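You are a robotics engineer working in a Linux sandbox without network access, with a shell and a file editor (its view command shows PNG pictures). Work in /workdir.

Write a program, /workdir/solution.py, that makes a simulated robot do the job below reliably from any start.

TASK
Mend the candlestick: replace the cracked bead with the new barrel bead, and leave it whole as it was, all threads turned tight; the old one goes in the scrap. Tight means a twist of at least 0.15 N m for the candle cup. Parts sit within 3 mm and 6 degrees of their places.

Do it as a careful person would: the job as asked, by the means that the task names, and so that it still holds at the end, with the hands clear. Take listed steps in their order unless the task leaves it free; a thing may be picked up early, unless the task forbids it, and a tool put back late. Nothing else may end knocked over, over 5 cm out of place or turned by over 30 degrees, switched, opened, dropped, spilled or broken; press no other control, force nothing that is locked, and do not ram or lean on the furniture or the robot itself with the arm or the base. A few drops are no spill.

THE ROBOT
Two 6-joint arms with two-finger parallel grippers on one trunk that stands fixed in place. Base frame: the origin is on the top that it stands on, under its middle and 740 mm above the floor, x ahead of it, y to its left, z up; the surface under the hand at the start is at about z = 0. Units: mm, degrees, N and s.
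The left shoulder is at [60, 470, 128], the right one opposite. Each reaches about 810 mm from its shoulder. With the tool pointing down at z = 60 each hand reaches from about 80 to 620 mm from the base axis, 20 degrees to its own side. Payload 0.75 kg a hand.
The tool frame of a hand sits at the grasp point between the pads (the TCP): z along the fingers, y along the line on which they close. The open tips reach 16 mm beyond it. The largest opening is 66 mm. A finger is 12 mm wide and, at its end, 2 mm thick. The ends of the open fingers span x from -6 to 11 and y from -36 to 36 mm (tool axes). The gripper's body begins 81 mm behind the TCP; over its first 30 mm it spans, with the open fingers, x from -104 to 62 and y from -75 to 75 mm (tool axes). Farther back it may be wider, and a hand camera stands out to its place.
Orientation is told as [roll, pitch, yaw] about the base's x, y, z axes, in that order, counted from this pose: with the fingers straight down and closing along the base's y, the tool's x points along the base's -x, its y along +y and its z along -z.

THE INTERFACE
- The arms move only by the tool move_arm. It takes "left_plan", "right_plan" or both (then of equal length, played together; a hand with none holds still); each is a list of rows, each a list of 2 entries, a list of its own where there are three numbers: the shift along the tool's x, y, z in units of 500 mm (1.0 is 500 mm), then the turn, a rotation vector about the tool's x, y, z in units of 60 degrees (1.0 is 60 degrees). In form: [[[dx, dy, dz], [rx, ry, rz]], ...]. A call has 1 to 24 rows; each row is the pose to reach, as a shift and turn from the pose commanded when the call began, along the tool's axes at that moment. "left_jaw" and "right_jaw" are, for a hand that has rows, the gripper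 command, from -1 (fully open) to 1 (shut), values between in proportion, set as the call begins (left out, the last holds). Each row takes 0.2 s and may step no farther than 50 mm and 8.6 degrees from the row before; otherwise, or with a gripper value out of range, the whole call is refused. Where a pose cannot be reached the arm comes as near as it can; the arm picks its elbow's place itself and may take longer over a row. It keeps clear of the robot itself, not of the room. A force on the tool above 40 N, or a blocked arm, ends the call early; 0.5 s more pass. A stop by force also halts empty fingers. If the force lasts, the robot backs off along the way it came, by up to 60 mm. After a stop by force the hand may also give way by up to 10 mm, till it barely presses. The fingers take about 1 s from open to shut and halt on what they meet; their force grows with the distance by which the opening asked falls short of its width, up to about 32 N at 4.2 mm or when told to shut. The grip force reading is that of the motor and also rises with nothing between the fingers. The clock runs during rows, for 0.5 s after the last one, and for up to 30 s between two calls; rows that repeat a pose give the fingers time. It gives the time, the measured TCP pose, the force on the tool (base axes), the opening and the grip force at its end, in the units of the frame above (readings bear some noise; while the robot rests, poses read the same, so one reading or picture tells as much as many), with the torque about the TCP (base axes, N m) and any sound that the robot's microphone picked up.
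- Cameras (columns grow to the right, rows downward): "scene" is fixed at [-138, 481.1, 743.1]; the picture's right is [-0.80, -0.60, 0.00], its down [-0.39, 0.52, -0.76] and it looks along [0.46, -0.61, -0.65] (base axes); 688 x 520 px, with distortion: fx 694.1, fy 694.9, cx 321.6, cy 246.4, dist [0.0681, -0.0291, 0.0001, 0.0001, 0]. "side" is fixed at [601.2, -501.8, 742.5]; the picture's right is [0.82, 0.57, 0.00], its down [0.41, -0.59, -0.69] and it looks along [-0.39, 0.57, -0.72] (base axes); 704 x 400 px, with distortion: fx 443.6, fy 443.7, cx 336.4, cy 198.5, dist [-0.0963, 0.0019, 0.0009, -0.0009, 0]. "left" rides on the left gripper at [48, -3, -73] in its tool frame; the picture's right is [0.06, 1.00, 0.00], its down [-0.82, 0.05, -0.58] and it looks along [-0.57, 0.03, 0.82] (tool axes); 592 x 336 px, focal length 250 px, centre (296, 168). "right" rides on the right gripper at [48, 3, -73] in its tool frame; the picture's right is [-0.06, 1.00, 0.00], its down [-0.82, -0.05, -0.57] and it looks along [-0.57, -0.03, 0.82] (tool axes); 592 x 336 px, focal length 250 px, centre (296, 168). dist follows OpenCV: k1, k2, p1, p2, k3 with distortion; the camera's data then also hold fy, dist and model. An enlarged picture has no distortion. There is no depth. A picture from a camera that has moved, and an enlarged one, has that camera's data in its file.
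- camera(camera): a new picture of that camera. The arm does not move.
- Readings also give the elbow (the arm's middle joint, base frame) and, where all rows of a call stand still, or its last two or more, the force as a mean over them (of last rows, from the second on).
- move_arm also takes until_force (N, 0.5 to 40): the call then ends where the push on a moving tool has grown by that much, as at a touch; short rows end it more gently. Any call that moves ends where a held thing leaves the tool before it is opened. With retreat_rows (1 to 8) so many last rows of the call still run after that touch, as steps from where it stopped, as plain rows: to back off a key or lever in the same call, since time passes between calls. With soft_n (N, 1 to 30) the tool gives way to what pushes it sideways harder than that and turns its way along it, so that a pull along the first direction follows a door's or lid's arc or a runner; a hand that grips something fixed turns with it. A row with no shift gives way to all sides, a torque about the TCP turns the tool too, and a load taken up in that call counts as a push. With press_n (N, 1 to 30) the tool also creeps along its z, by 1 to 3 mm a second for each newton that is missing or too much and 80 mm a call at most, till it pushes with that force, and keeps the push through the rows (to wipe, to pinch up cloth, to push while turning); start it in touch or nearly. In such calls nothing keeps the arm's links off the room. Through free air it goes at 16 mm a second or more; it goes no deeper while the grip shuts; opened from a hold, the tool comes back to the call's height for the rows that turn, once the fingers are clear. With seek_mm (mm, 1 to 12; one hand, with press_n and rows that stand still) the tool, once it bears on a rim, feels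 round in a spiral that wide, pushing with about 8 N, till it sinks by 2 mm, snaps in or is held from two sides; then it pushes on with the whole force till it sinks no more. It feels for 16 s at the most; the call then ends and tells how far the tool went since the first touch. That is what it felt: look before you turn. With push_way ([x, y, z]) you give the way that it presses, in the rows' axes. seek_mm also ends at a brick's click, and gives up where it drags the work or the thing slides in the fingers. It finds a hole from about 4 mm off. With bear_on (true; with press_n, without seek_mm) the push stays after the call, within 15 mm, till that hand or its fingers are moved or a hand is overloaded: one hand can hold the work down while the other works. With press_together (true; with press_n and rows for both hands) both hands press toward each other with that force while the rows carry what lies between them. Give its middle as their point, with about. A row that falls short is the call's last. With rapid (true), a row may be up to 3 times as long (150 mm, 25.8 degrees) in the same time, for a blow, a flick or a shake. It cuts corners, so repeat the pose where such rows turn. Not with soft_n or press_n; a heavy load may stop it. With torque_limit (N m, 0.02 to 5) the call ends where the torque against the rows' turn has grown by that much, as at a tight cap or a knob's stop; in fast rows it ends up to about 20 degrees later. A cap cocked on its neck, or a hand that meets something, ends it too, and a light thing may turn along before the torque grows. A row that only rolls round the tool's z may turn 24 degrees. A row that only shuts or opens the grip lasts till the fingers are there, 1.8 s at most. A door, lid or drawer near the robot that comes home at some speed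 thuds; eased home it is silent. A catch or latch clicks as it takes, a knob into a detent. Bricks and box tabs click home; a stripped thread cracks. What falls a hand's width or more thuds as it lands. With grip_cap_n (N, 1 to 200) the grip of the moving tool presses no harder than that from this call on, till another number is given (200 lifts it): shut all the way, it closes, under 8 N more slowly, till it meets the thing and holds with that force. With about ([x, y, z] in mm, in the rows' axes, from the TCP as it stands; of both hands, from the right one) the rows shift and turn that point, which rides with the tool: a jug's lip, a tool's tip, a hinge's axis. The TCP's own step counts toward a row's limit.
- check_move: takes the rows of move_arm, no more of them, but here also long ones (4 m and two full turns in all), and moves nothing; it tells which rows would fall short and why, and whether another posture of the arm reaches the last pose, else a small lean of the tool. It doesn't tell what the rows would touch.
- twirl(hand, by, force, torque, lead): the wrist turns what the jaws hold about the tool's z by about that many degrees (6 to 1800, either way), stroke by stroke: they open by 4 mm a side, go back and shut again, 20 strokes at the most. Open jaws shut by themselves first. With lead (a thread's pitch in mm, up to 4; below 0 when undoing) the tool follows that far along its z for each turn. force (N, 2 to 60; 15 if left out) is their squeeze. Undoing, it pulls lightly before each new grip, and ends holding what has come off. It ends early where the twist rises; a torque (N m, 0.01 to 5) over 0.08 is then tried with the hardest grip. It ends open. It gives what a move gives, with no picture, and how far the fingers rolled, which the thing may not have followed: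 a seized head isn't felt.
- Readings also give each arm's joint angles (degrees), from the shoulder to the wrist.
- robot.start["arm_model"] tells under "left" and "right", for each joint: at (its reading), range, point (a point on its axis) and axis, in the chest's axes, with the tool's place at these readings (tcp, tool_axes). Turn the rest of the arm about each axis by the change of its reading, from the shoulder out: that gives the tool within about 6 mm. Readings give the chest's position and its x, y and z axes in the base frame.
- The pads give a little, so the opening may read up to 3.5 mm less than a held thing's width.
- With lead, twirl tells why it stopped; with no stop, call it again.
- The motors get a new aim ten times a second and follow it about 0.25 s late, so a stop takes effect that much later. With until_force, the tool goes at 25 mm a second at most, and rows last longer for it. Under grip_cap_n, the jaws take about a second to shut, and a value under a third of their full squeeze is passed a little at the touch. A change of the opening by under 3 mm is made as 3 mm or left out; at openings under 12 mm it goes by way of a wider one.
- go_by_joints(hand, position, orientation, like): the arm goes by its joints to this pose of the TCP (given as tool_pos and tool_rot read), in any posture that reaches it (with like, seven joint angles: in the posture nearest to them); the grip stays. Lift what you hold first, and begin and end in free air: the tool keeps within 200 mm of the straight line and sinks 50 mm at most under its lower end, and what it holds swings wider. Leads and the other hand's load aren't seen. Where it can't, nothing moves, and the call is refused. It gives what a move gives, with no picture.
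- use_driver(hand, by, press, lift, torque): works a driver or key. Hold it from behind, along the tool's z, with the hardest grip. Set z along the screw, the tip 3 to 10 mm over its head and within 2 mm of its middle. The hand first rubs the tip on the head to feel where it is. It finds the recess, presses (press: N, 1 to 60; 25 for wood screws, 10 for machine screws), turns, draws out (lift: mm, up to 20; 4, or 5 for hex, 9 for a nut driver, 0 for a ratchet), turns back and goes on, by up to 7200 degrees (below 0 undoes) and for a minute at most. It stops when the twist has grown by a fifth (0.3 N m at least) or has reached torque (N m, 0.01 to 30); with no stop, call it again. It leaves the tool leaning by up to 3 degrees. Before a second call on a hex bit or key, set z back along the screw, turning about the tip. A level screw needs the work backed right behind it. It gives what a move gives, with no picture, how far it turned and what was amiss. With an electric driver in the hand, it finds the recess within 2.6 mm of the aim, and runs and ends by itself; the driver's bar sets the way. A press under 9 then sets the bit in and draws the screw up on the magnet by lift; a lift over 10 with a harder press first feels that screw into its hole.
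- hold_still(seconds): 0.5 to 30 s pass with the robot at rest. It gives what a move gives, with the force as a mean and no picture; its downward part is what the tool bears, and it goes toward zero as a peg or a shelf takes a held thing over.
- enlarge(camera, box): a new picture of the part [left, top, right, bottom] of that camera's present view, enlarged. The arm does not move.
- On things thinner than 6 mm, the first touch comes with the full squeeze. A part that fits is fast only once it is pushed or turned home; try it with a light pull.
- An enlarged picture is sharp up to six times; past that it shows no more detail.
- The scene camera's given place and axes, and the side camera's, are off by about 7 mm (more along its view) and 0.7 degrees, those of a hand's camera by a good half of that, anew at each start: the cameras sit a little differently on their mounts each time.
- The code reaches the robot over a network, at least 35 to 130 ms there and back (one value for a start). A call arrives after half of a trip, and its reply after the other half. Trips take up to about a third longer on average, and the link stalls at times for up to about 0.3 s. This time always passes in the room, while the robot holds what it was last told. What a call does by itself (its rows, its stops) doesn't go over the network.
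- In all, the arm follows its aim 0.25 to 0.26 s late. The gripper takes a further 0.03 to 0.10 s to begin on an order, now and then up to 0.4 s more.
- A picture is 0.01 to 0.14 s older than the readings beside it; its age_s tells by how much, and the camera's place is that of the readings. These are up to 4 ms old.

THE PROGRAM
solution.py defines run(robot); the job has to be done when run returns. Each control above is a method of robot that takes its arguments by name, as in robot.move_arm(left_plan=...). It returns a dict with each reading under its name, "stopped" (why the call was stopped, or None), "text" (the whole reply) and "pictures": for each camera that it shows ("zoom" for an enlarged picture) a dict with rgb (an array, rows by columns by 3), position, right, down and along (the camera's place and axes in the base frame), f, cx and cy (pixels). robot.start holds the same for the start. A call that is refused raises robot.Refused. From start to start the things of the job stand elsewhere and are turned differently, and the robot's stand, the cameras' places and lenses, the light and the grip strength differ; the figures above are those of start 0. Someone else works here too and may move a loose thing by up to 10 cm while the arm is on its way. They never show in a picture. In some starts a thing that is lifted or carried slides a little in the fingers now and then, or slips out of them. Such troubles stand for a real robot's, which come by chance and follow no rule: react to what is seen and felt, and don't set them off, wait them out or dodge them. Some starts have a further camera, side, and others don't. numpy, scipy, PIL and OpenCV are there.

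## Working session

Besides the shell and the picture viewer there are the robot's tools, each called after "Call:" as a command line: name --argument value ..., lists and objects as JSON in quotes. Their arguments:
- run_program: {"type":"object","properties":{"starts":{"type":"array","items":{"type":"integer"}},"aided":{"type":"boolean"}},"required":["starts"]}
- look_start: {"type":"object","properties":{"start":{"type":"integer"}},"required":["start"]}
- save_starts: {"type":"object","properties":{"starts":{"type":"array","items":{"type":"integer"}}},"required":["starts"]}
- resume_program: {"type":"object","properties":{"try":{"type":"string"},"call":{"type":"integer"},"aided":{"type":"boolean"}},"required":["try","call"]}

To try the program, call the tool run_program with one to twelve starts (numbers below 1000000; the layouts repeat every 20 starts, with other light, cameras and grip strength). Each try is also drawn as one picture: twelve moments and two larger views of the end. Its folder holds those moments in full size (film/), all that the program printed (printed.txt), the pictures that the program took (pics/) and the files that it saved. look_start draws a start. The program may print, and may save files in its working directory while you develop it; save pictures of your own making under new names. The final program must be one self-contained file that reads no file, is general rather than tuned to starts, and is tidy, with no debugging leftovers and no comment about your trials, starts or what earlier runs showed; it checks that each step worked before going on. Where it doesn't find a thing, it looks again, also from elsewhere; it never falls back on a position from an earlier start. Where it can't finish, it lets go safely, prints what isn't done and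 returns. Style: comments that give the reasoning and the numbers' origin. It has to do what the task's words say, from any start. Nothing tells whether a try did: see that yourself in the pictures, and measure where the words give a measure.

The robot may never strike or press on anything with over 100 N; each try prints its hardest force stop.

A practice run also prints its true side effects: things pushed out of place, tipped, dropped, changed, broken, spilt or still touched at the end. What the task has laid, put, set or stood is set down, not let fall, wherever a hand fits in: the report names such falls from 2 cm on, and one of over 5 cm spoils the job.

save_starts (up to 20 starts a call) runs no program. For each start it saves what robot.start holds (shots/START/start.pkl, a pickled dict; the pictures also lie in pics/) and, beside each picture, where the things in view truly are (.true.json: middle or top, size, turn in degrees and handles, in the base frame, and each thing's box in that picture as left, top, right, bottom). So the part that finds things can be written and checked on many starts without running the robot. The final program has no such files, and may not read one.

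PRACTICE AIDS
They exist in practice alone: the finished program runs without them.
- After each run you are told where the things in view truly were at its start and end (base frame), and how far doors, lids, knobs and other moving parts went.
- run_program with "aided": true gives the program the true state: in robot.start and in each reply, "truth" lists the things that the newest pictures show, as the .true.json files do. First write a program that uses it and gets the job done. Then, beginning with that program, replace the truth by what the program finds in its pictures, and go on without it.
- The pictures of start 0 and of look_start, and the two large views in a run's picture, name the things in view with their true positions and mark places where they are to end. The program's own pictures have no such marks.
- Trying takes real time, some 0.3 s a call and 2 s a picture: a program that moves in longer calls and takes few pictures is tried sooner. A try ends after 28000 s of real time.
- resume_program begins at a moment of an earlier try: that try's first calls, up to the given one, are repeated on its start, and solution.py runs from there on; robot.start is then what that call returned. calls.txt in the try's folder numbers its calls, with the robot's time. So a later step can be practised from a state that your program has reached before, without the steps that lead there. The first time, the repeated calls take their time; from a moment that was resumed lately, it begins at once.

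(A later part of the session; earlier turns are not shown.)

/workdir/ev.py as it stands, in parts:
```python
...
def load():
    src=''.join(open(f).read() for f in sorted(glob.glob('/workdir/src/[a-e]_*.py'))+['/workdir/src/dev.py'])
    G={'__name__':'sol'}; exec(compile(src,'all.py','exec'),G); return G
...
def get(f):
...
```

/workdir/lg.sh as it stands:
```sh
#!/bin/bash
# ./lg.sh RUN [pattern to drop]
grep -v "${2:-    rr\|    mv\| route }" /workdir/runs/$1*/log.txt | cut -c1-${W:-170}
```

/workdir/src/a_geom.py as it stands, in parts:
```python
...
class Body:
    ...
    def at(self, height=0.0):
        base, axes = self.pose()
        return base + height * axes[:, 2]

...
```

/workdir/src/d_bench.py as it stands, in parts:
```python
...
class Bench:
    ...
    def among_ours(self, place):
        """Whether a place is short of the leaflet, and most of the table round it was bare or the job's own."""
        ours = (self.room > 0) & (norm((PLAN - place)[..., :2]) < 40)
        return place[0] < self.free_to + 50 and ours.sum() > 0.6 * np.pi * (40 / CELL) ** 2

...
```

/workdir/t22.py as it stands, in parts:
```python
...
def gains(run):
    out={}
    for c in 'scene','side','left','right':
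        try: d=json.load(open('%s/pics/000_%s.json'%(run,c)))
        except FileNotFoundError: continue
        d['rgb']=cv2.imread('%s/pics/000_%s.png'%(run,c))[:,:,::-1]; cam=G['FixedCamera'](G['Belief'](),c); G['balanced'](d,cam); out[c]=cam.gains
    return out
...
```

```bash
cd /workdir && cat src/e_job.py | sed -n 381,720p
```

```text
        if arm.opening < min(part.width, part.height) - 7:
            part.known = False
            raise Setback('the jaws did not close on the %s' % part.name)
        part.hand_over(arm)
        arm.shift(35 * UP, step=8, free=False)
        self.travel(arm, self.posture(arm, tcp + 32 * UP, tool))
        arm.glide(tcp + 7 * UP, tool)
        arm.glide(*clear_of_floor(tcp, tool, place[2]), step=3, free=False)
        self.let_go(arm, part, None)
        part.known = False

    def carry(self, part, goal):
        """One trip of a part: to its goal, or to where it can be taken better."""
        if part.tumbled():
            return self.stand_up(part)
        arm, lean, place = self.plan(part, goal)
        note('plan', part.name, arm.name, lean, place)
        for point in [part.at()] * (part.holder is None) + [place] * (place is not None):
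            self.make_room(arm, point)
        if part.holder is not arm:
            self.pick_up(arm, part, lean)
        if place is None:
            self.put_on_rod(arm, part)
        else:
            self.set_down(arm, part, place)

    # -- the thread

    def on_cup(self, turn, depth=0.0):
        """The hand's pose round the cup, turned clockwise by some degrees from the arm's own bearing."""
        tcp = self.stick.at(self.cup.seat + THREAD_LENGTH / 2 + self.cup.grip_height - depth)
        return tcp, hand_axes(heading(tcp - self.right.shoulder) - turn, self.lean)

    def reach_for_cup(self, swing, elbow):
        """Brings the open jaws round the cup: straight down if the arm reaches, so that the wrist alone turns.

        Else the hand leans, as little as keeps the elbow bent while it swings so far to either side.
        """
        arm, cup = self.right, self.cup
        obstacles = self.obstacles(arm, [self.stick, self.left])
        for self.lean in (0, 15, 20, 25, 30, 35, 40):
            self.stroke, bend = (swing, elbow) if self.lean else (WRIST_STROKE, 40)
            postures = [arm.posture(*self.on_cup(turn), bend) for turn in (-self.stroke, 0, self.stroke)]
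            clear = all(q is not None and self.clearance(arm, q, obstacles, FULL_OPENING, at_work=True) > 10
                        for q in postures)
            if clear and self.approach(arm, cup, cup.at(), self.lean, on_rod=True) is not None:
                note('lean', self.lean, self.stroke)
                self.watch_rod()
                return self.reach_for(arm, cup, self.lean)
        raise Trouble('the candle cup is out of reach')

    def wind_to(self, turn, depth=0.0):
        """Turns the hand about the cup's axis, aiming some mm too deep if it is to press."""
        arm = self.right
        if self.lean == 0:
            now = arm.command[5] / DEG
            arm.roll_to(turn)
        else:
            now = heading(self.stick.at() - arm.shoulder) - heading(np.cross(arm.pose()[1][:, 1], UP))
            path = [arm.q]
            for step in np.linspace(now, turn, int(abs(turn - now) / 6.5) + 2)[1:]:
                path.append(arm.readings_for(*self.on_cup(step, depth), path[-1])[0])
            arm.follow(path[1:], free=depth == 0)
        if depth:
            self.expect_cup(self.rise - (turn - now) / 360)

    def expect_cup(self, rise, sigma=0.4):
        """Notes how far the cup is up its thread."""
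        self.rise = float(np.clip(rise, 0, THREAD_LENGTH))
        self.cup.put(self.stick.at(self.cup.seat + self.rise), [0.3, 0.3, sigma], 0.3, holder=self.stick)

    def grip_cup(self, turn, squeeze, depth):
        """Turns the open hand to the start of a stroke, centres it over the stick, and grips the cup."""
        arm = self.right
        self.release_cup()
        self.wind_to(turn)
        self.stick.unsettle([1, 1, 0])
        if not (self.look([self.stick], [self.left] + [arm] * (self.lean > 0)) or self.look([self.stick], self.fixed)):
            raise Setback('the candlestick is not where it was')
        (tcp, tool), (at, axes) = self.on_cup(turn), arm.pose()
        note('stroke', self.stick.at(), at - tcp, angle(tool[:, 2], axes[:, 2]), self.rise)
        if norm((at - tcp) * [1, 1, 0.35]) > 1.6 or angle(tool[:, 2], axes[:, 2]) > 1:
            arm.settle(tcp, turn_between(axes[:, 2], tool[:, 2]) @ axes, 1.2)
        if self.lean == 0:
            arm.relax()
        self.shut_on(arm, self.cup, squeeze)
        if self.lean == 0:
            arm.press_down(depth)

    def release_cup(self):
        if self.right.jaw == 1:
            self.right.relax()
            self.right.set_jaws(self.cup.width + 16)

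    def run_cup(self, way, grip):
        """One whole stroke, clockwise (1) or back (-1)."""
        self.grip_cup(-way * self.stroke, *grip)
        self.wind_to(way * self.stroke, grip[1])

    def measure_rise(self):
        """Draws the fingers clear of the cup, and tells how far it is up its thread.

        Against some backgrounds its thin rim is misread by 2 mm. So each camera measures on its own,
        and the middle one of their results and the counted turns is taken.
        """
        self.release_cup()
        self.wind_to(0)
        self.right.shift(-HOVER * self.right.pose()[1][:, 2])
        self.stick.unsettle([1.5, 1.5, 0])
        counted, rises = self.rise, []
        for view in self.close_ups([self.cup, self.upper_parts[0]], self.arms + self.fixed):
            self.expect_cup(counted, 1.8)
            if self.fit([view], [self.stick, self.cup], least=0.5):
                rises.append(self.offset_on_rod(self.cup)[1] - self.cup.seat)
        self.expect_cup(counted)
        if not rises:
            raise Setback('the candle cup is not seen on the stick')
        rise = float(np.median(rises + [counted]))
        note('rise', rise, counted, np.array(rises))
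        # Counted turns are finer than the cameras, unless they are plainly wrong.
        if abs(rise - counted) > 1:
            self.expect_cup(rise)
        return rise

    def unscrew(self):
        """Turns the cup until 1.5 more turns raise it no further; on its thread they raise it by 1.5 mm."""
        before = self.rise
        for _ in range(5):
            self.reach_for_cup(60, 52)
            turns = max(THREAD_LENGTH + 0.3 - self.rise, 1.5)
            for _ in range(int(np.ceil(turns * 180 / self.stroke))):
                self.run_cup(-1, SEATED if self.rise < 0.3 else RUNNING)
            rise = self.measure_rise()
            if rise > THREAD_LENGTH / 2 and rise - before < 0.75:
                self.screwed_on, self.at_top = False, True
                return self.expect_cup(THREAD_LENGTH)
            before = rise
        raise Setback('the cup does not come loose')

    def run_down(self):
        """Runs the cup down in whole strokes, to just short of its seat.

        Such a stroke would not stop at the seat but spin the stick, so it needs a sure count from the thread's top.
        """
        self.reach_for_cup(60, 52)
        self.at_top = False
        while self.rise - self.stroke / 180 > 0.25:
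            self.run_cup(1, RUNNING)
        self.measure_rise()

    def screw_tight(self):
        """Turns the cup in small steps until the twist is there; the less the hand leans, the better it feels that."""
        self.reach_for_cup(30, 44)
        turns, twists = np.arange(-self.stroke, self.stroke + 1, TWIST_STEP), []
        for step in range(int((self.rise + 1.5) * 360 / TWIST_STEP)):
            k = step % (len(turns) - 1)
            if k == 0:
                self.grip_cup(turns[0], *SEATED)
            self.wind_to(turns[k + 1], SEATED[1])
            twists.append(self.right.twist())
            # What the wrist reads while the cup still runs freely is its own friction, 0.05 to 0.14 N m.
            friction = np.clip(np.median(twists[:max(8, step - 8)]), 0.05, 0.14)
            note('twist', turns[k + 1], twists[-1], np.mean(twists[-5:]) - friction, self.rise, self.right.pose()[0] - self.on_cup(0)[0])
            if step > 1 and np.mean(twists[-5:]) - friction > TIGHT:
                break
        else:
            self.measure_rise()
            raise Setback('the cup does not get tight')
        # More turning would not bring a jammed cup down.
        if self.measure_rise() > THREAD_LENGTH / 2:
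            raise Trouble('the cup is tight but not down on the pan')
        self.screwed_on = True
        self.expect_cup(0)

    # -- setbacks

    def back_off(self, arm):
        """Gets a hand out from among things: straight up if it has a part, else open and back along its fingers."""
        for part in self.riders(arm):
            if self.holds(arm, part):
                return self.lift(arm, part)
            part.hand_over(None)
            part.known = False
        arm.set_jaws(min(FULL_OPENING, max(arm.opening, 52)) if arm.jaw == 1 else (1 - arm.jaw) * FULL_OPENING / 2)
        if self.clearance(arm, arm.q, self.obstacles(arm), arm.opening) < 15:
            arm.shift(-25 * arm.pose()[1][:, 2])

    def take_stock(self):
        """Gets the hands clear and finds out afresh where everything is."""
        for arm in self.arms:
            self.back_off(arm)
        if not self.look([self.stick], self.fixed + self.stand_back()):
            self.find(self.stick)
        if not self.tray.known:
            self.find(self.tray)
        # What fell may have knocked its neighbours away, and may lie just where one of them stood.
        lost = [part.at() for part in self.parts if not part.known]
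        for part in self.parts:
            if part.holder is None and self.tray.beyond(part.at()) > 0:
                part.known &= all(norm((part.at() - place)[:2]) > 100 for place in lost)
        # The largest come first, since a small part's outline may match a piece of a large one.
        for part in sorted(self.parts, key=lambda part: -part.radius):
            if not part.known:
                self.find_lost(part)
        self.free_to = max(self.free_to, self.front())

    def find_lost(self, part):
        """A part that was last seen over the rod has mostly slid to its seat; else it is sought on the table."""
        last = part.at()
        if self.offset_on_rod(part)[0] < 30 and all(other.seat < part.seat for other in self.riders(self.stick)):
            self.watch_rod()
            seat = part.seat + THREAD_LENGTH * (part is self.cup)
            for cameras in (self.fixed + [self.left], [self.left], self.fixed):
                part.put(self.stick.at(seat), [1, 1, 1.2], 1, holder=self.stick)
                seen = self.fit(self.close_ups([self.stick], cameras), [self.stick, part], least=0.45)
                if seen and norm(part.at() - self.stick.at(seat)) < 3:
                    return
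            part.put(last, 1, 1)
            part.known = False
        self.find(part)

    # -- the order of work

    def scrapped(self):
        return self.old_bead.holder is None and self.tray.beyond(self.old_bead.at(15)) < -10

    def check_work(self):
        """Looks at the mended stick part by part, and at the bead in the tray."""
        self.rest(self.right)
        self.watch_rod()
        for part in self.riders(self.stick):
            part.unsettle(0.3, 0.3)
        self.stick.unsettle([0.4, 0.4, 0])
        whole = [self.stick] + self.riders(self.stick)
        if not any(self.look(whole, cameras) for cameras in ([self.left], self.arms + self.fixed)):
            raise Setback('the mended candlestick is not seen whole')
        for part in self.riders(self.stick):
            off, height = self.offset_on_rod(part)
            note('final', part.name, off, height - part.seat)
            if off > 3 or abs(height - part.seat) > 3:
                raise Trouble('the %s is off its place' % part.name)
        bead, cameras = self.old_bead, self.fixed + [self.left]
        self.look_down_on(self.left, bead.at())
        bead.known = self.look([bead], cameras)
        if not (bead.known and self.tray.lies_round(bead.at(), self.close_ups([bead], cameras, 25))):
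            raise Setback('the cracked bead is not seen in the scrap')
        self.checked = self.scrapped()

    def next_step(self):
        """What is to be done next follows from how things stand, so the job can go on after any setback."""
        if not self.surveyed:
            return 'look over the table', self.survey
        if self.shaken or not all(part.known for part in self.parts):
            return 'take stock', self.take_stock
        if self.old_bead.holder is self.stick:
            if self.screwed_on:
                return 'unscrew the candle cup', self.unscrew
            for part in [self.cup] + self.upper_parts:
                if part.holder is not None:
                    return 'take off the ' + part.name, lambda: self.carry(part, self.board)
        if not self.scrapped():
            return 'put the cracked bead in the scrap', lambda: self.carry(self.old_bead, self.tray)
        for part in [self.new_bead] + self.upper_parts[::-1] + [self.cup]:
            if part.holder is not self.stick:
                return 'put on the ' + part.name, lambda: self.carry(part, self.stick)
        if self.at_top:
            return 'run the candle cup down', self.run_down
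        if not self.screwed_on:
            return 'screw the candle cup tight', self.screw_tight
        if not self.checked:
            return 'check the work', self.check_work
        return None, None

    def work(self):
        """Takes step after step; after a setback it takes stock and tries again, a few times for each step."""
        tries = []
        while True:
            name, step = self.next_step()
            if step is None:
                return
            tries.append(name)
            if tries.count(name) > (30 if step == self.take_stock else 10):
                raise Trouble('could not ' + name)
            note('step', self, name)
            try:
                step()
                self.shaken = False
            except (Setback, self.robot.Refused) as setback:
                print('Setback in "%s": %s' % (name, setback))
                note('SETBACK', setback)
                self.shaken = True

    def put_away(self, arm):
        """Sets down what a hand holds: on a free place, or failing that on what lies under it."""
        for part in self.riders(arm):
            try:
                self.carry(part, self.board)
            except (Setback, Trouble):
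                if part.holder is arm:
                    below = [body.at(body.height)[2] for body in self.bodies()
                             if body is not part and norm((body.at() - part.at())[:2]) < body.radius + part.radius]
                    arm.shift((max(below + [self.ground(part.at())]) - part.at()[2]) * UP, step=5, free=False)
                    self.let_go(arm, part, None)

    def leave(self):
        """Empties the hands and takes them clear, as far as each of these moves can be made."""
        for arm in self.arms:
            for move in (self.back_off, self.put_away, self.rest):
                try:
                    move(arm)
                except (Setback, self.robot.Refused) as setback:
                    print('The %s hand could not be cleared: %s' % (arm.name, setback))

    def undone(self):
        whole = all(part.holder is self.stick for part in [self.cup] + self.upper_parts)
        return [text for done, text in ((self.surveyed and self.scrapped(), 'the cracked bead is not in the scrap'),
                                        (self.new_bead.holder is self.stick, 'the new bead is not on the stick'),
                                        (whole, 'the stick is not whole'),
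                                        (self.screwed_on and self.rise < 1, 'the candle cup is not tight'),
                                        (self.checked, 'the work is not checked')) if not done]


def run(robot):
    job = Job(robot)
    try:
        job.work()
    except Exception as trouble:      # whatever ends the work, the hands must not be left holding a part
        note('GIVING UP', trouble)
        print('Giving up: %s.' % trouble)
    job.leave()
    print('Not done: %s.' % '; '.join(job.undone()) if job.undone() else 'The candlestick is mended.')
```

```bash
cd /workdir && ls runs/051_start122/pics | tail -60 | tr '\n' ' '; sed -n 340,420p runs/051_start122/calls.txt | cut -c1-150; grep -n "def blobs" -A45 src/b_vision.py src/b_wplan.py; grep -n "def in_sight" -A25 src/*.py
```

```text
328_zoom.json 328_zoom.png 329_zoom.json 329_zoom.png 335_scene.json 335_scene.png 336_side.json 336_side.png 337_left.json 337_left.png 338_right.json 338_right.png 341_zoom.json 341_zoom.png 342_zoom.json 342_zoom.png 345_zoom.json 345_zoom.png 346_zoom.json 346_zoom.png 350_zoom.json 350_zoom.png 351_zoom.json 351_zoom.png 354_zoom.json 354_zoom.png 355_zoom.json 355_zoom.png 361_scene.json 361_scene.png 362_side.json 362_side.png 363_left.json 363_left.png 364_right.json 364_right.png 367_zoom.json 367_zoom.png 368_zoom.json 368_zoom.png 371_zoom.json 371_zoom.png 372_zoom.json 372_zoom.png 375_zoom.json 375_zoom.png 376_zoom.json 376_zoom.png 380_zoom.json 380_zoom.png 381_zoom.json 381_zoom.png 384_zoom.json 384_zoom.png 385_zoom.json 385_zoom.png 389_zoom.json 389_zoom.png 390_zoom.json 390_zoom.png 340 667.5 s move_arm
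341 670.2 s move_arm
342 670.3 s enlarge
343 670.4 s enlarge
344 688.4 s move_arm
345 691.0 s move_arm
346 691.9 s move_arm
347 694.7 s move_arm
src/b_vision.py:368:def blobs(view, colour, z, radius, known=()):
src/b_vision.py-369-    """Places on a level where a patch of a colour, of about this radius, would lie; likeliest first."""
src/b_vision.py-370-    mask = unexplained(view, colour, known)
src/b_vision.py-371-    found = []
src/b_vision.py-372-    for contour in cv2.findContours(mask, cv2.RETR_EXTERNAL, cv2.CHAIN_APPROX_SIMPLE)[0]:
src/b_vision.py-373-        moments = cv2.moments(cv2.convexHull(contour))
src/b_vision.py-374-        if moments['m00'] > 12:
src/b_vision.py-375-            place = view.on_level(np.array([moments['m10'], moments['m01']]) / moments['m00'] + 0.5, z)
src/b_vision.py-376-            size = moments['m00'] / (np.pi * (radius * view.f / max(view.depth(place), 1)) ** 2)
src/b_vision.py-377-            if 0.2 < size < 2.5:
src/b_vision.py-378-                found.append((abs(np.log(size)), place))
src/b_vision.py-379-    return [place for _, place in sorted(found, key=lambda item: item[0])]
src/b_vision.py:345:def in_sight(view, body, known):
src/b_vision.py-346-    """Whether half or more of a body's colour is seen within 20 mm of where it is expected."""
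src/b_vision.py-347-    middle = body.at(body.height / 2)
src/b_vision.py-348-    px = view.refresh().f / max(view.depth(middle), 30)
src/b_vision.py-349-    rows, columns = np.nonzero(unexplained(view, body.pieces[0].colour, known))
src/b_vision.py-350-    near = norm(np.c_[columns, rows] - view.pixel(middle)) < (body.radius + 20) * px
src/b_vision.py-351-    return near.sum() > 0.5 * cv2.contourArea(cv2.convexHull(view.pixel(body.cloud()).astype(np.float32)))
src/b_vision.py-352-
src/b_vision.py-353-
src/b_vision.py-354-def bore_marks(views, part, axes):
src/b_vision.py-355-    """From 0 to 1 for each of some axes: how plainly the pictures show the dark mouth of the bore that faces them."""
src/b_vision.py-356-    middle, across = part.at(part.height / 2), unit(np.cross(axes, [0.6, 0.01, 0.8]))
src/b_vision.py-357-    ring = across[:, None] * RING[::6, :1] + np.cross(axes, across)[:, None] * RING[::6, 1:2]
src/b_vision.py-358-    marks = []
src/b_vision.py-359-    for view in views:
src/b_vision.py-360-        facing = axes @ unit(view.refresh().place - middle)
src/b_vision.py-361-        height = np.where(facing > 0, part.bore_length - 1, 1)      # behind the chamfers
src/b_vision.py-362-        mouth = middle + (height[:, None] - part.height / 2) * axes
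src/b_vision.py-363-        bore, face = (view.sample(view.pixel(mouth[:, None] + radius * ring)).max(2) + 4 for radius in (2.0, 6.5))
src/b_vision.py-364-        marks.append(ramp(bore.mean(1) / np.percentile(face, 25, 1), 0.9, 0.4) * (abs(facing) > 0.3))
src/b_vision.py-365-    return np.mean(marks, 0)
src/b_vision.py-366-
src/b_vision.py-367-
src/b_vision.py-368-def blobs(view, colour, z, radius, known=()):
src/b_vision.py-369-    """Places on a level where a patch of a colour, of about this radius, would lie; likeliest first."""
src/b_vision.py-370-    mask = unexplained(view, colour, known)
```

View /workdir/runs/051_start122/film.png

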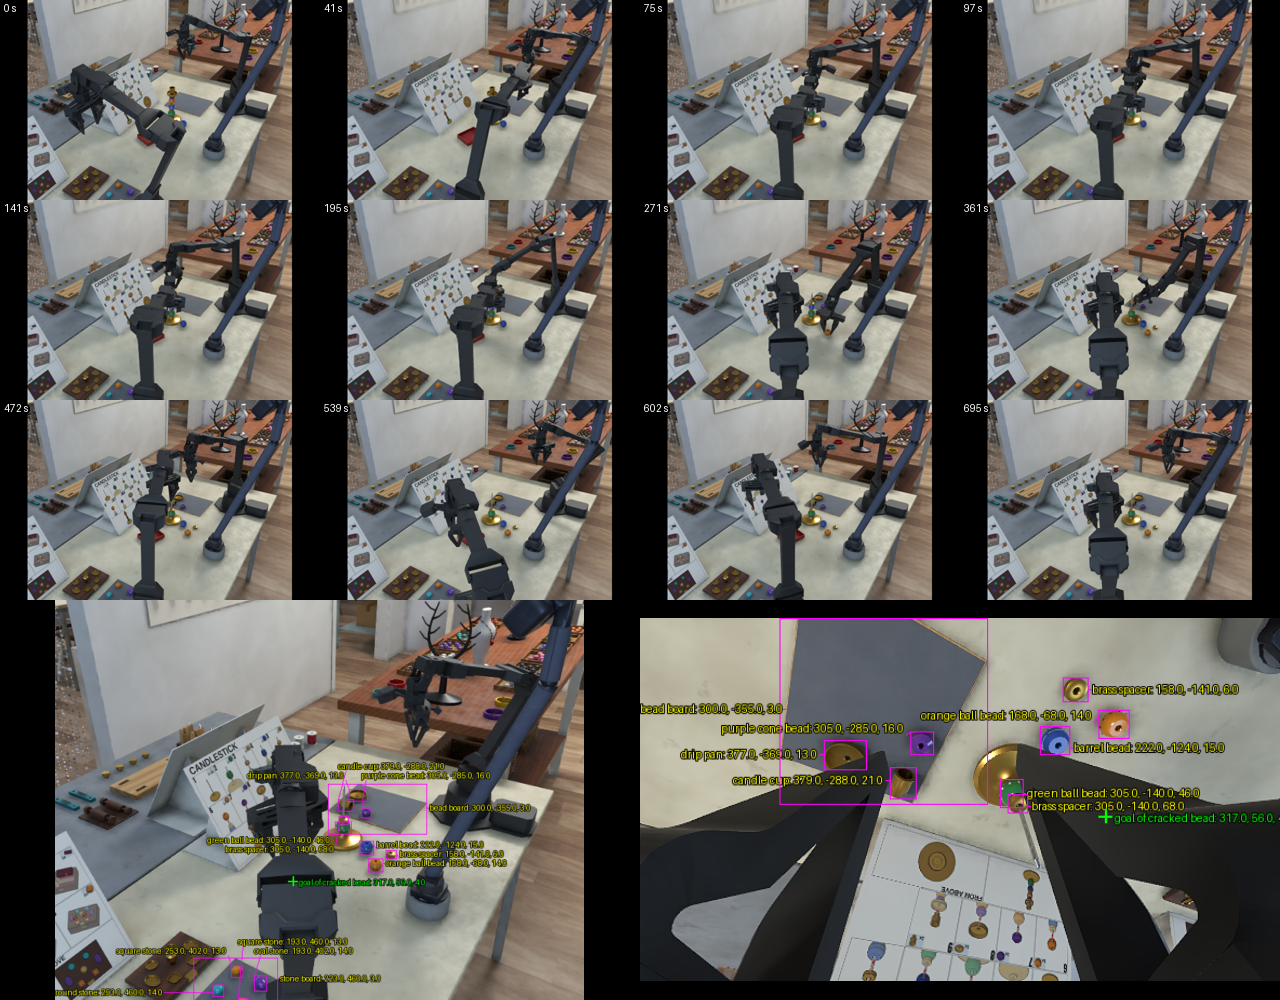

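```bash
cd /workdir && sed -n 1,140p src/b_vision.py; sed -n 325,345p src/b_vision.py; ./lg.sh 051_start122 | awk '/\[22[0-9] /,/\[255 /' | grep -v 'p pan' | head -30; sed -n 218,256p runs/051_start122/calls.txt | tr '\n' ';'
```

```text
# ---------------------------------------------------------------- seeing

# Each colour's hue and half its width (degrees), and the saturations from which it begins to count
# and counts in full. Glaze and the tray's floor pale where they mirror a lamp; brass must stand out
# from the cream table, whose saturation goes up to 0.25.
COLOURS = {'blue': (226, 22, 0.12, 0.42), 'green': (148, 32, 0.15, 0.4), 'orange': (23, 20, 0.2, 0.52),
           'purple': (282, 36, 0.12, 0.36), 'brass': (42, 18, 0.3, 0.46), 'red': (358, 14, 0.2, 0.34)}


def likeness(rgb, colour):
    """From 0 to 1: how well each pixel matches a colour."""
    hue, sat, val = cv2.split(cv2.cvtColor(np.ascontiguousarray(rgb, np.float32) / 255, cv2.COLOR_RGB2HSV))
    middle, width, pale, full = COLOURS[colour]
    return (ramp(np.abs((hue - middle + 180) % 360 - 180), width + 6, width - 2)
            * ramp(sat, pale, full) * ramp(val * sat, 0.04, 0.09))


class FixedCamera:
    """A camera in the room; its given pose is off by about 7 mm and 0.7 degrees."""

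    def __init__(self, belief, name):
        self.belief, self.name, self.gains = belief, name, np.ones(3)
        self.slots = belief.add([0.7 * DEG] * 3 + [9] * 3)

    def camera_pose(self, view):
        x = self.belief.x[self.slots]
        return view.given_place + x[3:], rotation(x[:3]) @ view.given_axes

    def camera_twists(self, view):
        return self.belief.spread(self.slots, np.hstack([turns_about(view.place), shifts_along()]))


class View:
    """A picture without distortion or colour cast, seen from where its camera is believed to be."""

    def __init__(self, picture, camera):
        self.camera = camera
        # The cut-off keeps a highlight white, whatever the gains.
        self.rgb = np.minimum(picture['rgb'] * camera.gains, 255 * camera.gains.min()).astype(np.float32)
        self.given_place = np.array(picture['position'], float)
        self.given_axes = squared_up([picture['right'], picture['down'], picture['along']])
        self.f, self.centre = picture['f'], np.array([picture['cx'], picture['cy']], float)
        self.size = np.array(self.rgb.shape[1::-1])
        if picture.get('dist') is not None:
            ideal = np.array([[self.f, 0, self.centre[0]], [0, self.f, self.centre[1]], [0, 0, 1]])
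            lens = ideal.copy()
            lens[1, 1] = picture.get('fy', self.f)
            self.rgb = cv2.undistort(self.rgb, lens, np.array(picture['dist'], float), None, ideal)

    def refresh(self):
        self.place, self.axes = self.camera.camera_pose(self)
        return self

    def depth(self, points):
        return (points - self.place) @ self.axes[:, 2]

    def pixel(self, points):
        d = (points - self.place) @ self.axes
        return self.centre + self.f * d[..., :2] / np.maximum(d[..., 2:], 1.0)

    def ray(self, pixels):
        uv = (np.asarray(pixels, float) - self.centre) / self.f
        return unit(np.concatenate([uv, np.ones_like(uv[..., :1])], -1) @ self.axes.T)

    def on_level(self, pixels, z):
        ray = self.ray(pixels)
        return self.place + ray * (z - self.place[2]) / np.minimum(ray[..., 2:], -1e-3)

    def shows(self, points, margin=3):
        uv = self.pixel(points)
        return ((uv > margin) & (uv < self.size - margin)).all(-1) & (self.depth(points) > 10)

    def sample(self, pixels, image=None):
        uv = (pixels - 0.5).astype(np.float32)
        return cv2.remap(self.rgb if image is None else image, uv[..., 0], uv[..., 1],
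                         cv2.INTER_LINEAR, borderMode=cv2.BORDER_REPLICATE)

    def across(self, points, normals, steps):
        """Colours along each point's normal, smoothed along the outline."""
        line = self.pixel(points)[:, None] + normals[:, None] * steps[:, None]
        tangent = (normals[:, ::-1] * [-1, 1])[:, None]
        return sum(self.sample(line + k * tangent) for k in (-1.5, 0, 1.5)) / 3

    def pull(self, points, normals):
        """Rows that tell how far (mm) a twist of these points moves them along their normals."""
        lean = -((self.pixel(points) - self.centre) * normals).sum(1) / self.f
        direction = np.c_[normals, lean] @ self.axes.T
        return np.c_[np.cross(points, direction), direction]


SIGHT_LINE = np.r_[np.arange(-20, 30, 2.0), np.arange(30, 220, 5.0)]


def outlines(view, bodies, arms, spacing=5):
    """Yields (body, piece, points, outward normals in the picture) of the outlines in sight."""
    poses = [body.pose() for body in bodies]
    for body, (base, axes) in zip(bodies, poses):
        for piece in body.pieces:
            cloud = base + piece.points @ axes.T
            if view.depth(cloud).min() < 10 or not view.shows(cloud[::7]).any():
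                continue
            uv = view.pixel(cloud)
            hull = cv2.convexHull(uv.astype(np.float32), returnPoints=False)[:, 0]
            hull = np.r_[hull, hull[0]]
            sides = np.diff(uv[hull], axis=0)
            run = np.r_[0, np.cumsum(norm(sides) + 1e-9)]
            along = np.arange(0, run[-1], spacing)
            points = np.stack([np.interp(along, run, cloud[hull, k]) for k in range(3)], 1)
            normals = unit(sides)[np.searchsorted(run, along, 'right') - 1][:, ::-1] * [1, -1]
            normals *= np.sign(((view.pixel(points) - uv.mean(0)) * normals).sum(1))[:, None]
            seen = view.shows(points)
            points, normals = points[seen], normals[seen]
            # A line of sight just outside the outline must not meet a piece in
            # front of it, nor one of the same colour behind it.
            line = ((points + 0.4 * normals @ view.axes[:, :2].T)[:, None]
                    + unit(view.place - points)[:, None] * SIGHT_LINE[:, None])
            seen = np.ones(len(points), bool)
            for other, (other_base, other_axes) in zip(bodies, poses):
                if norm(other_base - base) > 330:
                    continue
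                local = (line - other_base) @ other_axes
                for cover in other.pieces:
                    if cover is not piece:
                        hit = cover.contains(local)
                        seen &= ~(hit if cover.colour == piece.colour else hit[:, SIGHT_LINE > -2]).any(1)
            for arm in arms:
                tcp, tool = arm.pose()
                if norm(tcp - base) < 330:
                    solid = hand_distance((line[:, SIGHT_LINE > 0] - tcp) @ tool, arm.opening + 1,
                                          HAND_BOXES[:0 if arm is view.camera else 3])
                    seen &= solid.min(1) > 0
            if seen.sum() > 2:
                yield body, piece, points[seen], normals[seen]


def find_edges(view, points, normals, colour, reach):
    """Searches along each normal, within a reach in mm, for where a colour ends.

    if good:
        belief.cov = (cov + cov.T) / 2
    else:
        belief.x = belief.before
    return good


def unexplained(view, colour, known):
    """Where a picture has a colour, leaving out what known bodies show of it with a border of 3 mm."""
    mask = (likeness(view.refresh().rgb, colour) > 0.7).astype(np.uint8)
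    for body in known:
        base, axes = body.pose()
        for cloud in [base + piece.points @ axes.T for piece in body.pieces if piece.colour == colour]:
            if view.depth(cloud).min() > 10:
                hull = cv2.convexHull(view.pixel(cloud).astype(np.int32))
                cv2.fillConvexPoly(mask, hull, 0)
                cv2.polylines(mask, [hull], True, 0, int(6 * view.f / view.depth(cloud).mean()) + 1)
    return cv2.morphologyEx(mask, cv2.MORPH_CLOSE, np.ones((3, 3)))


def in_sight(view, body, known):
[220 361] truth []
[227 368] blocked [('scene', array([167.0, 183.0])), ('side', array([214.0, 245.0])), ('right', array([ 86.0, 100.0])), ('left', array([ 5.0, 13.0]))]
[227 368]   fit [60, 61, 62] ssr ok 464/526 s13 stick [ 305.2 -141.2   -0.0] 0.0
[236 373] way 0.95 0.39 [ 375.2 -371.0    5.7] 1.03 142.73
[236 373] way 0.93 0.00 [ 375.1 -370.9   24.6] 179.04 -5.99
[236 373] way 0.94 0.39 [ 374.9 -370.5    6.2] 0.65 175.78
[236 373] way 0.94 0.38 [ 374.9 -370.8    6.0] 1.29 127.49
[236 373] way 0.95 0.39 [ 375.0 -370.8    6.1] 0.48 146.46
[236 373] way 0.95 0.39 [ 375.0 -370.9    6.0] 0.90 136.62
[236 373] way 0.95 0.39 [ 375.1 -370.9    6.0] 0.99 122.87
[236 373] way 0.95 0.39 [ 375.1 -370.7    6.1] 0.83 158.66
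[236 373] way 0.95 0.39 [ 375.0 -370.7    6.1] 0.78 178.10
[247 389]   fit [99, 100, 101, 102] ssrl BAD 42/91 s122 e cup [ 381.3 -358.6  -12.0] 8.0
[247 389]   fit [] ssrl BAD 48/135 s106 e cup [ 380.6 -364.6   43.9] 173.3
[247 389]   fit [] ssrl BAD 88/226 s179 e cup [ 347.6 -352.9   35.0] 108.2
[247 389]   fit [] ssrl BAD 57/118 s97 e cup [ 358.4 -376.7   19.7] 77.5
[247 389]   fit [] ssrl BAD 70/125 s101 e cup [ 370.7 -379.1   19.5] 83.1
[247 389]   fit [] ssrl BAD 60/110 s101 e cup [ 375.2 -379.7   15.8] 73.8
[247 389]   fit [] ssrl BAD 61/106 s94 e cup [ 380.0 -380.5   15.9] 76.9
[247 389]   fit [] ssrl BAD 68/103 s94 e cup [ 387.8 -377.2   17.9] 85.2
[247 389]   fit [] ssrl BAD 47/105 s105 e cup [ 394.4 -352.7   21.7] 82.4
[247 389]   fit [] ssrl BAD 43/156 s98 e cup [ 392.3 -353.6   31.5] 102.3
[247 389]   fit [] ssrl BAD 52/84 s106 e cup [ 384.4 -343.6   31.9] 119.0
[247 389]   fit [] ssrl BAD 36/63 s102 e cup [ 370.1 -341.8   17.8] 101.4
[247 389]   fit [] ssrl BAD 60/76 s130 e cup [ 375.8 -340.7   22.8] 111.8
[247 389]   fit [] ssrl BAD 98/131 s138 e cup [ 365.8 -342.2   22.1] 106.9
[247 389] blocked [('scene', array([20.0, 35.0])), ('side', array([0.0, 0.0])), ('right', array([22.0, 26.0])), ('left', array([22.0, 30.0]))]
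[247 389]   fit [] srl BAD 36/211 s58 e cup [ 362.7 -335.3    4.8] 16.9
[247 389]   fit [] ssrl BAD 59/129 s100 e cup [ 357.9 -376.6   20.0] 77.7
[247 389]   fit [] ssrl BAD 68/109 s110 e cup [ 375.3 -376.3    0.4] 48.6
218 360.8 s move_arm;219 360.9 s camera;220 361.1 s camera;221 361.9 s move_arm;222 362.7 s move_arm;223 367.8 s move_arm;224 368.0 s enlarge;225 368.1 s enlarge;226 368.2 s enlarge;227 368.4 s enlarge;228 369.3 s camera;229 369.5 s camera;230 369.6 s camera;231 369.7 s camera;232 369.9 s enlarge;233 370.0 s enlarge;234 372.6 s move_arm;235 372.7 s enlarge;236 372.9 s enlarge;237 382.8 s move_arm;238 382.9 s camera;239 383.0 s camera;240 383.2 s camera;241 383.3 s camera;242 383.5 s enlarge;243 383.6 s enlarge;244 385.5 s move_arm;245 389.1 s move_arm;246 389.2 s enlarge;247 389.3 s enlarge;248 405.6 s move_arm;249 407.4 s move_arm;250 407.6 s enlarge;251 407.7 s enlarge;252 410.6 s move_arm;253 413.2 s move_arm;254 413.4 s enlarge;255 413.5 s enlarge;256 434.8 s move_arm;
```

```bash
cd /workdir && ls runs/051_start122/pics | grep png | awk -F_ '$1>=262 && $1<=312' | tr '\n' ' '; cat src/dev.py; cat src/exp.py
```

```text
262_zoom.png 263_zoom.png 264_zoom.png 265_zoom.png 266_scene.png 267_side.png 268_left.png 269_right.png 270_zoom.png 271_zoom.png 273_zoom.png 274_zoom.png 276_scene.png 277_side.png 278_left.png 279_right.png 280_zoom.png 281_zoom.png 284_zoom.png 285_zoom.png 289_zoom.png 290_zoom.png 293_zoom.png 294_zoom.png 298_zoom.png 299_zoom.png 302_zoom.png 303_zoom.png 309_scene.png 310_side.png 311_left.png 312_right.png 

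# ======== development only
import os, time, pickle, sys, traceback
np.set_printoptions(precision=1,suppress=True,linewidth=220,floatmode='fixed')
DEV=dict(n=0,verbose=1,t=0,calls=0,truth=None)
def _save(view,tag,marks):
    im=np.clip(view.rgb[:,:,::-1],0,255).astype(np.uint8).copy()
    for uv,c in marks:
        for q in uv: cv2.circle(im,(int(q[0]),int(q[1])),0,c,-1)
    DEV['n']+=1; os.makedirs('dbg',exist_ok=True); cv2.putText(im,tag,(3,im.shape[0]-5),0,.45,(0,255,255),1)
    cv2.imwrite('dbg/%03d.jpg'%DEV['n'],im,[1,90]); return DEV['n']
def log(*a):
    with open('log.txt','a') as f: print('[%d %.0f]'%(DEV['calls'],DEV['t']),*[('%.2f'%x if isinstance(x,float) else x) for x in a],file=f)
TN={'candlestick':'candlestick foot','candle cup':'candle cup','drip pan':'drip pan','purple bead':'purple cone bead','orange bead':'orange ball bead','spacer':'brass spacer','cracked bead':'cracked bead','new bead':'barrel bead'}
def terr(b):
    c=[t for t in DEV['truth'] or [] if t['name']==TN.get(b.name) and 'centre' in t]
    if not c: return ''
    m=b.at(b.height/2); t=min(c,key=lambda t:norm(m-t['centre']))
    return ' e%s t%d'%(np.round(m-t['centre']).astype(int),t['tilt'])
def note(kind,*a):
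    if kind=='fit':
        views,wanted,bodies,arms,good,met,sur=a; ns=[]
        sh=' '.join('%d/%d'%tuple(m) for m in met.values())
        for v in views*int(good or not DEV.get('again')):
            v.refresh(); ns.append(_save(v,'%s %s %s %.0f %s'%(v.camera.name,'+'.join(b.name for b in wanted),sh,sur,good),[(v.pixel(p),(255,0,255)) for _,_,p,_ in outlines(v,bodies,arms)]))
        log('  fit',ns,''.join(v.camera.name[0] for v in views),'ok' if good else 'BAD',sh,'s%.0f'%sur,'; '.join('%s %s %.1f%s'%(b.name[-5:],b.at(),angle(b.axis(),UP),terr(b)) for b in wanted))
    elif kind=='fingers':
        v,good,share,sur=a; tcp,tool=v.camera.pose(); v.refresh()
        n=_save(v,'fingers',[(v.pixel(tcp+finger_outline(v,v.camera.opening)[0]@tool.T),(255,0,255))])
        x=v.camera.belief.x[v.camera.mount]; log('  fingers',n,v.camera.name,good,'%.2f %.0f'%(share,sur),x[:3]/DEG,x[3:])
    elif kind=='move':
        arm,r=a; h=arm.name; DEV['t']=r['t']; p,R=arm.pose()
        log('    mv',h[0],p,'lean %.1f'%angle(R[:,2],-UP),'F',r[h+'_contact_force'],'Tz',float(arm.twist()),'w',r[h+'_grip_width'],'lag',(arm.q-arm.command)/DEG,extra(r) or '')
    elif kind=='step':
        log('=====',a[1]); dump(a[0],a[0].shaken)
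        if a[1]==STOP: raise _Stop
        if DEV.get('at',{}).get(a[1]): globals()[DEV['at'][a[1]].pop(0)](a[0])
    elif kind=='GIVING UP': log(kind,traceback.format_exc())
    elif kind=='reread':
        arm,q=a; d=arm.chain(q)[0]-arm.chain(arm.q)[0]; log('    rr',arm.name[0],d)
    else: log(kind,*a)
def extra(r):
    return [l for l in r['text'].split('\n') if not l.startswith(('t:','left_','right_','chest','left joints allow','right joints allow'))]
class Counted:
    def __init__(s,r): s._r=r
    def __getstate__(s): return {}
    def __getattr__(s,k):
        if k.startswith('_'): raise AttributeError(k)
        f=getattr(s._r,k)
        if k in ('start','Refused'): return f
        def g(**o):
            DEV['calls']+=1
            try: r=f(**o)
            except s._r.Refused as e: log('REFUSED',k,e); raise
            if k=='move_arm' and DEV.get('spy'): g2=s.camera(camera=DEV['spy'])
            if r.get('truth') and k!='move_arm':
                DEV['truth']=r['truth']
                if DEV.get('show'): log('      truth',[(t['name'][-9:],*t['centre'],t['yaw'],t['tilt']) for t in r['truth'] if 'centre' in t and any(n in t['name'] for n in DEV['show'])])
            return r
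        return g
class _P(pickle.Pickler):
    def persistent_id(s,o): return o.__name__ if isinstance(o,type) and globals().get(o.__name__) is o else None
class _U(pickle.Unpickler):
    def persistent_load(s,n): return globals()[n]
_fit=Bench.fit; _LAST=[None]
def _dumping_fit(s,views,wanted,**o):
    if DEV.get('fits',1) and _LAST[0] is not views and 'OFFLINE' not in os.environ:
        os.makedirs('fits',exist_ok=True); fr,s.frames=s.frames,None
        keep=[v.rgb for v in views]; rep=[a.reply for a in s.arms]
        for v in views: v.rgb=np.clip(v.rgb+.5,0,255).astype(np.uint8)
        for a in s.arms: a.reply=None
        _P(open('fits/%03d.pkl'%(DEV['n']+1),'wb')).dump((s,views,wanted,o,DEV['truth']))
        s.frames=fr
        for v,k in zip(views,keep): v.rgb=k
        for a,k in zip(s.arms,rep): a.reply=k
    DEV['again']=_LAST[0] is views; _LAST[0]=views
    return _fit(s,views,wanted,**o)
Bench.fit=_dumping_fit
def dump(job,k):
    os.makedirs('ck',exist_ok=True); _P(open('ck/%d.pkl'%DEV['calls'],'wb')).dump((job,k,dict(DEV)))
_run,_Job=run,Job
class _Stop(BaseException): pass
def run(robot):
    global Job
    if RESUME:
        job,first,d=_U(open('/workdir/runs/%s/ck/%d.pkl'%RESUME,'rb')).load(); job.robot._r=robot; DEV.update(d); DEV['n']=0
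        for k,v in dict(at_top=not job.screwed_on,shaken=first is True,rise=0.0,checked=False,lean=0,stroke=0).items(): job.__dict__.setdefault(k,v)
        if 'bare' in job.__dict__ and job.surveyed:
            ours=(job.bare>.5)|(norm((PLAN-job.stick.at())[...,:2])<81)|(job.board.beyond(PLAN)<15)|(job.tray.beyond(PLAN)<15); job.room=cv2.distanceTransform(np.pad(ours,1).astype(np.uint8),cv2.DIST_L2,3)[1:-1,1:-1]*CELL
        for p in job.parts: p.reversible=p.name not in ('drip pan','candle cup'); p.bore_length=5.0 if p.name=='drip pan' else p.height
    elif 'fresh' in EXTRA:
        c=Counted(robot); s=pickle.load(open('/workdir/shots/%d/start.pkl'%EXTRA['fresh'],'rb')); pics={k:robot.camera(camera=k)['pictures'][k] for k in s['pictures']}
        s.update(robot.start); s['pictures']=pics; c.start=s; job=Job(c)
    else: job=Job(Counted(robot))
    DEV.update(EXTRA)
    try:
        if 'exp' in EXTRA: return globals()[EXTRA['exp']](job)
        def once(r):
            global Job
            Job=_Job; return job
        Job=once; _run(robot)
    except _Stop: return
    except Exception as e: log(traceback.format_exc()); print('FAILED',repr(e)); return
    print('done',DEV['t'],int(time.process_time()))
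def nop(job): pass
def lay(job,part,turn,high=54):
    arm=job.right
    home=part.at(); job.make_room(arm,home); job.pick_up(arm,part,-32)
    tcp,tool=arm.pose(); cloud=(part.cloud()-tcp)@tool
    axes=hand_axes(heading(home-arm.shoulder)+turn,high)
    low=min((cloud@axes[2]).min(),(hand_corners(part.width)@axes[2]).min()-8)
    goal=home-axes@part.grip_point*[1,1,0]-low*UP+UP
    job.travel(arm,job.posture(arm,goal+35*UP,axes)); arm.glide(goal,axes,step=6)
    log('drop',part.name,part.lowest(),angle(part.axis(),UP))
    job.let_go(arm,part,None); job.picture(arm); job.picture(job.fixed[0])
    log('truth',[(t['name'],t['centre'],t['tilt']) for t in DEV['truth'] or [] if t['name']==TN[part.name] and 'centre' in t])
    part.known=False; job.take_stock()
def lay_new(job): lay(job,job.new_bead,-50,50)
def mv_tray(job): job.tray.middle=job.tray.middle+[60,70,0]
def mv_bead(job): job.belief.x[job.new_bead.slots[3:]]+=[-10,85,0]
def mv_stick(job): job.belief.x[job.stick.slots[3:]]+=[10,60,0]
def mv_orange(job): job.belief.x[job.upper_parts[2].slots[3:]]+=[12,14,0]
def after_slip(job):
    job.survey()
    pan=job.upper_parts[0]
    job.screwed_on=False
    job.cup.put(np.array([340,-191,6.]),5,1); pan.put(np.array([380,-160,100.]),5,1)
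    job.cup.known=pan.known=False
    job.work()
def right_pan(job):
    pan=job.upper_parts[0]
    for _ in range(5):
        log('=====','right'); dump(job,False)
        try: job.carry(pan,job.board)
        except Setback as e: log('SETBACK',e); pan.known=False
        job.picture(job.right)
        if not pan.known: job.take_stock()
        if not pan.tumbled(): break

_stand_up=Job.stand_up
def _forced(s,part):
    global SKEWS
    keep=SKEWS
    if 'force' in DEV: k=DEV.pop('force'); SKEWS=[k,k+180]+SKEWS
    try: return _stand_up(s,part)
    finally: SKEWS=keep
Job.stand_up=_forced
def inject(job):
    if job.stick.at()[1]>-15: return
    rng=np.random.default_rng(int(abs(job.robot.start['right_tool_pos'][0])*10+abs(job.robot.start['left_tool_pos'][1])*1000))
    part=[job.cup,job.cup,*job.upper_parts[1:]][rng.integers(5)]; skew=int(rng.choice([180,20,-35,90,90,52,70,215])); turn=int(rng.choice([-40,0,30]))
    log('INJECT',part.name,skew,turn)
    try: lay(job,part,turn,50)
    except Setback as e: log('INJECT FAILED',e); job.take_stock()
    if part.tumbled():
        DEV['force']=skew
        try: job.stand_up(part)
        except Setback as e: log('SETBACK',e)
        job.take_stock()
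```

```bash
cd /workdir && cat > t40.py <<'E'
import ev,sys,json,numpy as np,cv2,glob
from PIL import Image
G=ev.G
s,views,w,o=ev.get('runs/051_start122/fits/099.pkl')
P=np.array([379,-288,21.])
out=[]
for f in sorted(glob.glob('runs/051_start122/pics/*.png')):
    n=int(f.split('/')[-1][:3]); k=f.split('_')[-1][:-4]
    if n<238 or k=='zoom': continue
    j=json.load(open(f[:-3]+'json')); rgb=np.array(Image.open(f).convert('RGB'))
    cam={c.name:c for c in s.fixed+s.arms}[k]
    ax=np.array([j['right'],j['down'],j['along']]); d=ax@(P-j['position']); uv=np.array([j['cx'],j['cy']])+j['f']*d[:2]/d[2]
    im=np.minimum(rgb*cam.gains,255*cam.gains.min()).astype(np.float32)
    m=G['likeness'](im,'brass')
    u,v=uv.astype(int); R=50
    pad=lambda a: np.pad(a,[(300,300),(300,300)]+[(0,0)]*(a.ndim-2))
    if not(-100<u<rgb.shape[1]+100 and -100<v<rgb.shape[0]+100): continue
    a=pad(im)[v+300-R:v+300+R,u+300-R:u+300+R]; b=pad((m>0.7)*255.)[v+300-R:v+300+R,u+300-R:u+300+R]
    t=np.vstack([a,np.dstack([b]*3)]).astype(np.uint8); t=cv2.resize(t,None,fx=2,fy=2,interpolation=cv2.INTER_NEAREST).copy()
    cv2.putText(t,'%d %s'%(n,k),(2,14),0,.5,(255,255,0),1); out.append(t)
while len(out)%7: out.append(out[0]*0)
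Image.fromarray(np.vstack([np.hstack(out[i:i+7]) for i in range(0,len(out),7)])).save('v/m.png')
print(s.cup.at(), s.among_ours(P), s.free_to, s.room.shape, [ (b.name,b.known) for b in s.parts])
ours=(s.room>0)&(G['norm']((G['PLAN']-P)[...,:2])<40); print(ours.sum()/(np.pi*(40/G['CELL'])**2))
E
python3 t40.py
```

```text
[ 375.0 -291.1    6.0] True 431.0 (160, 300) [('candle cup', True), ('drip pan', True), ('purple bead', False), ('orange bead', True), ('spacer', True), ('cracked bead', True), ('new bead', True)]
0.9867606471697511
```

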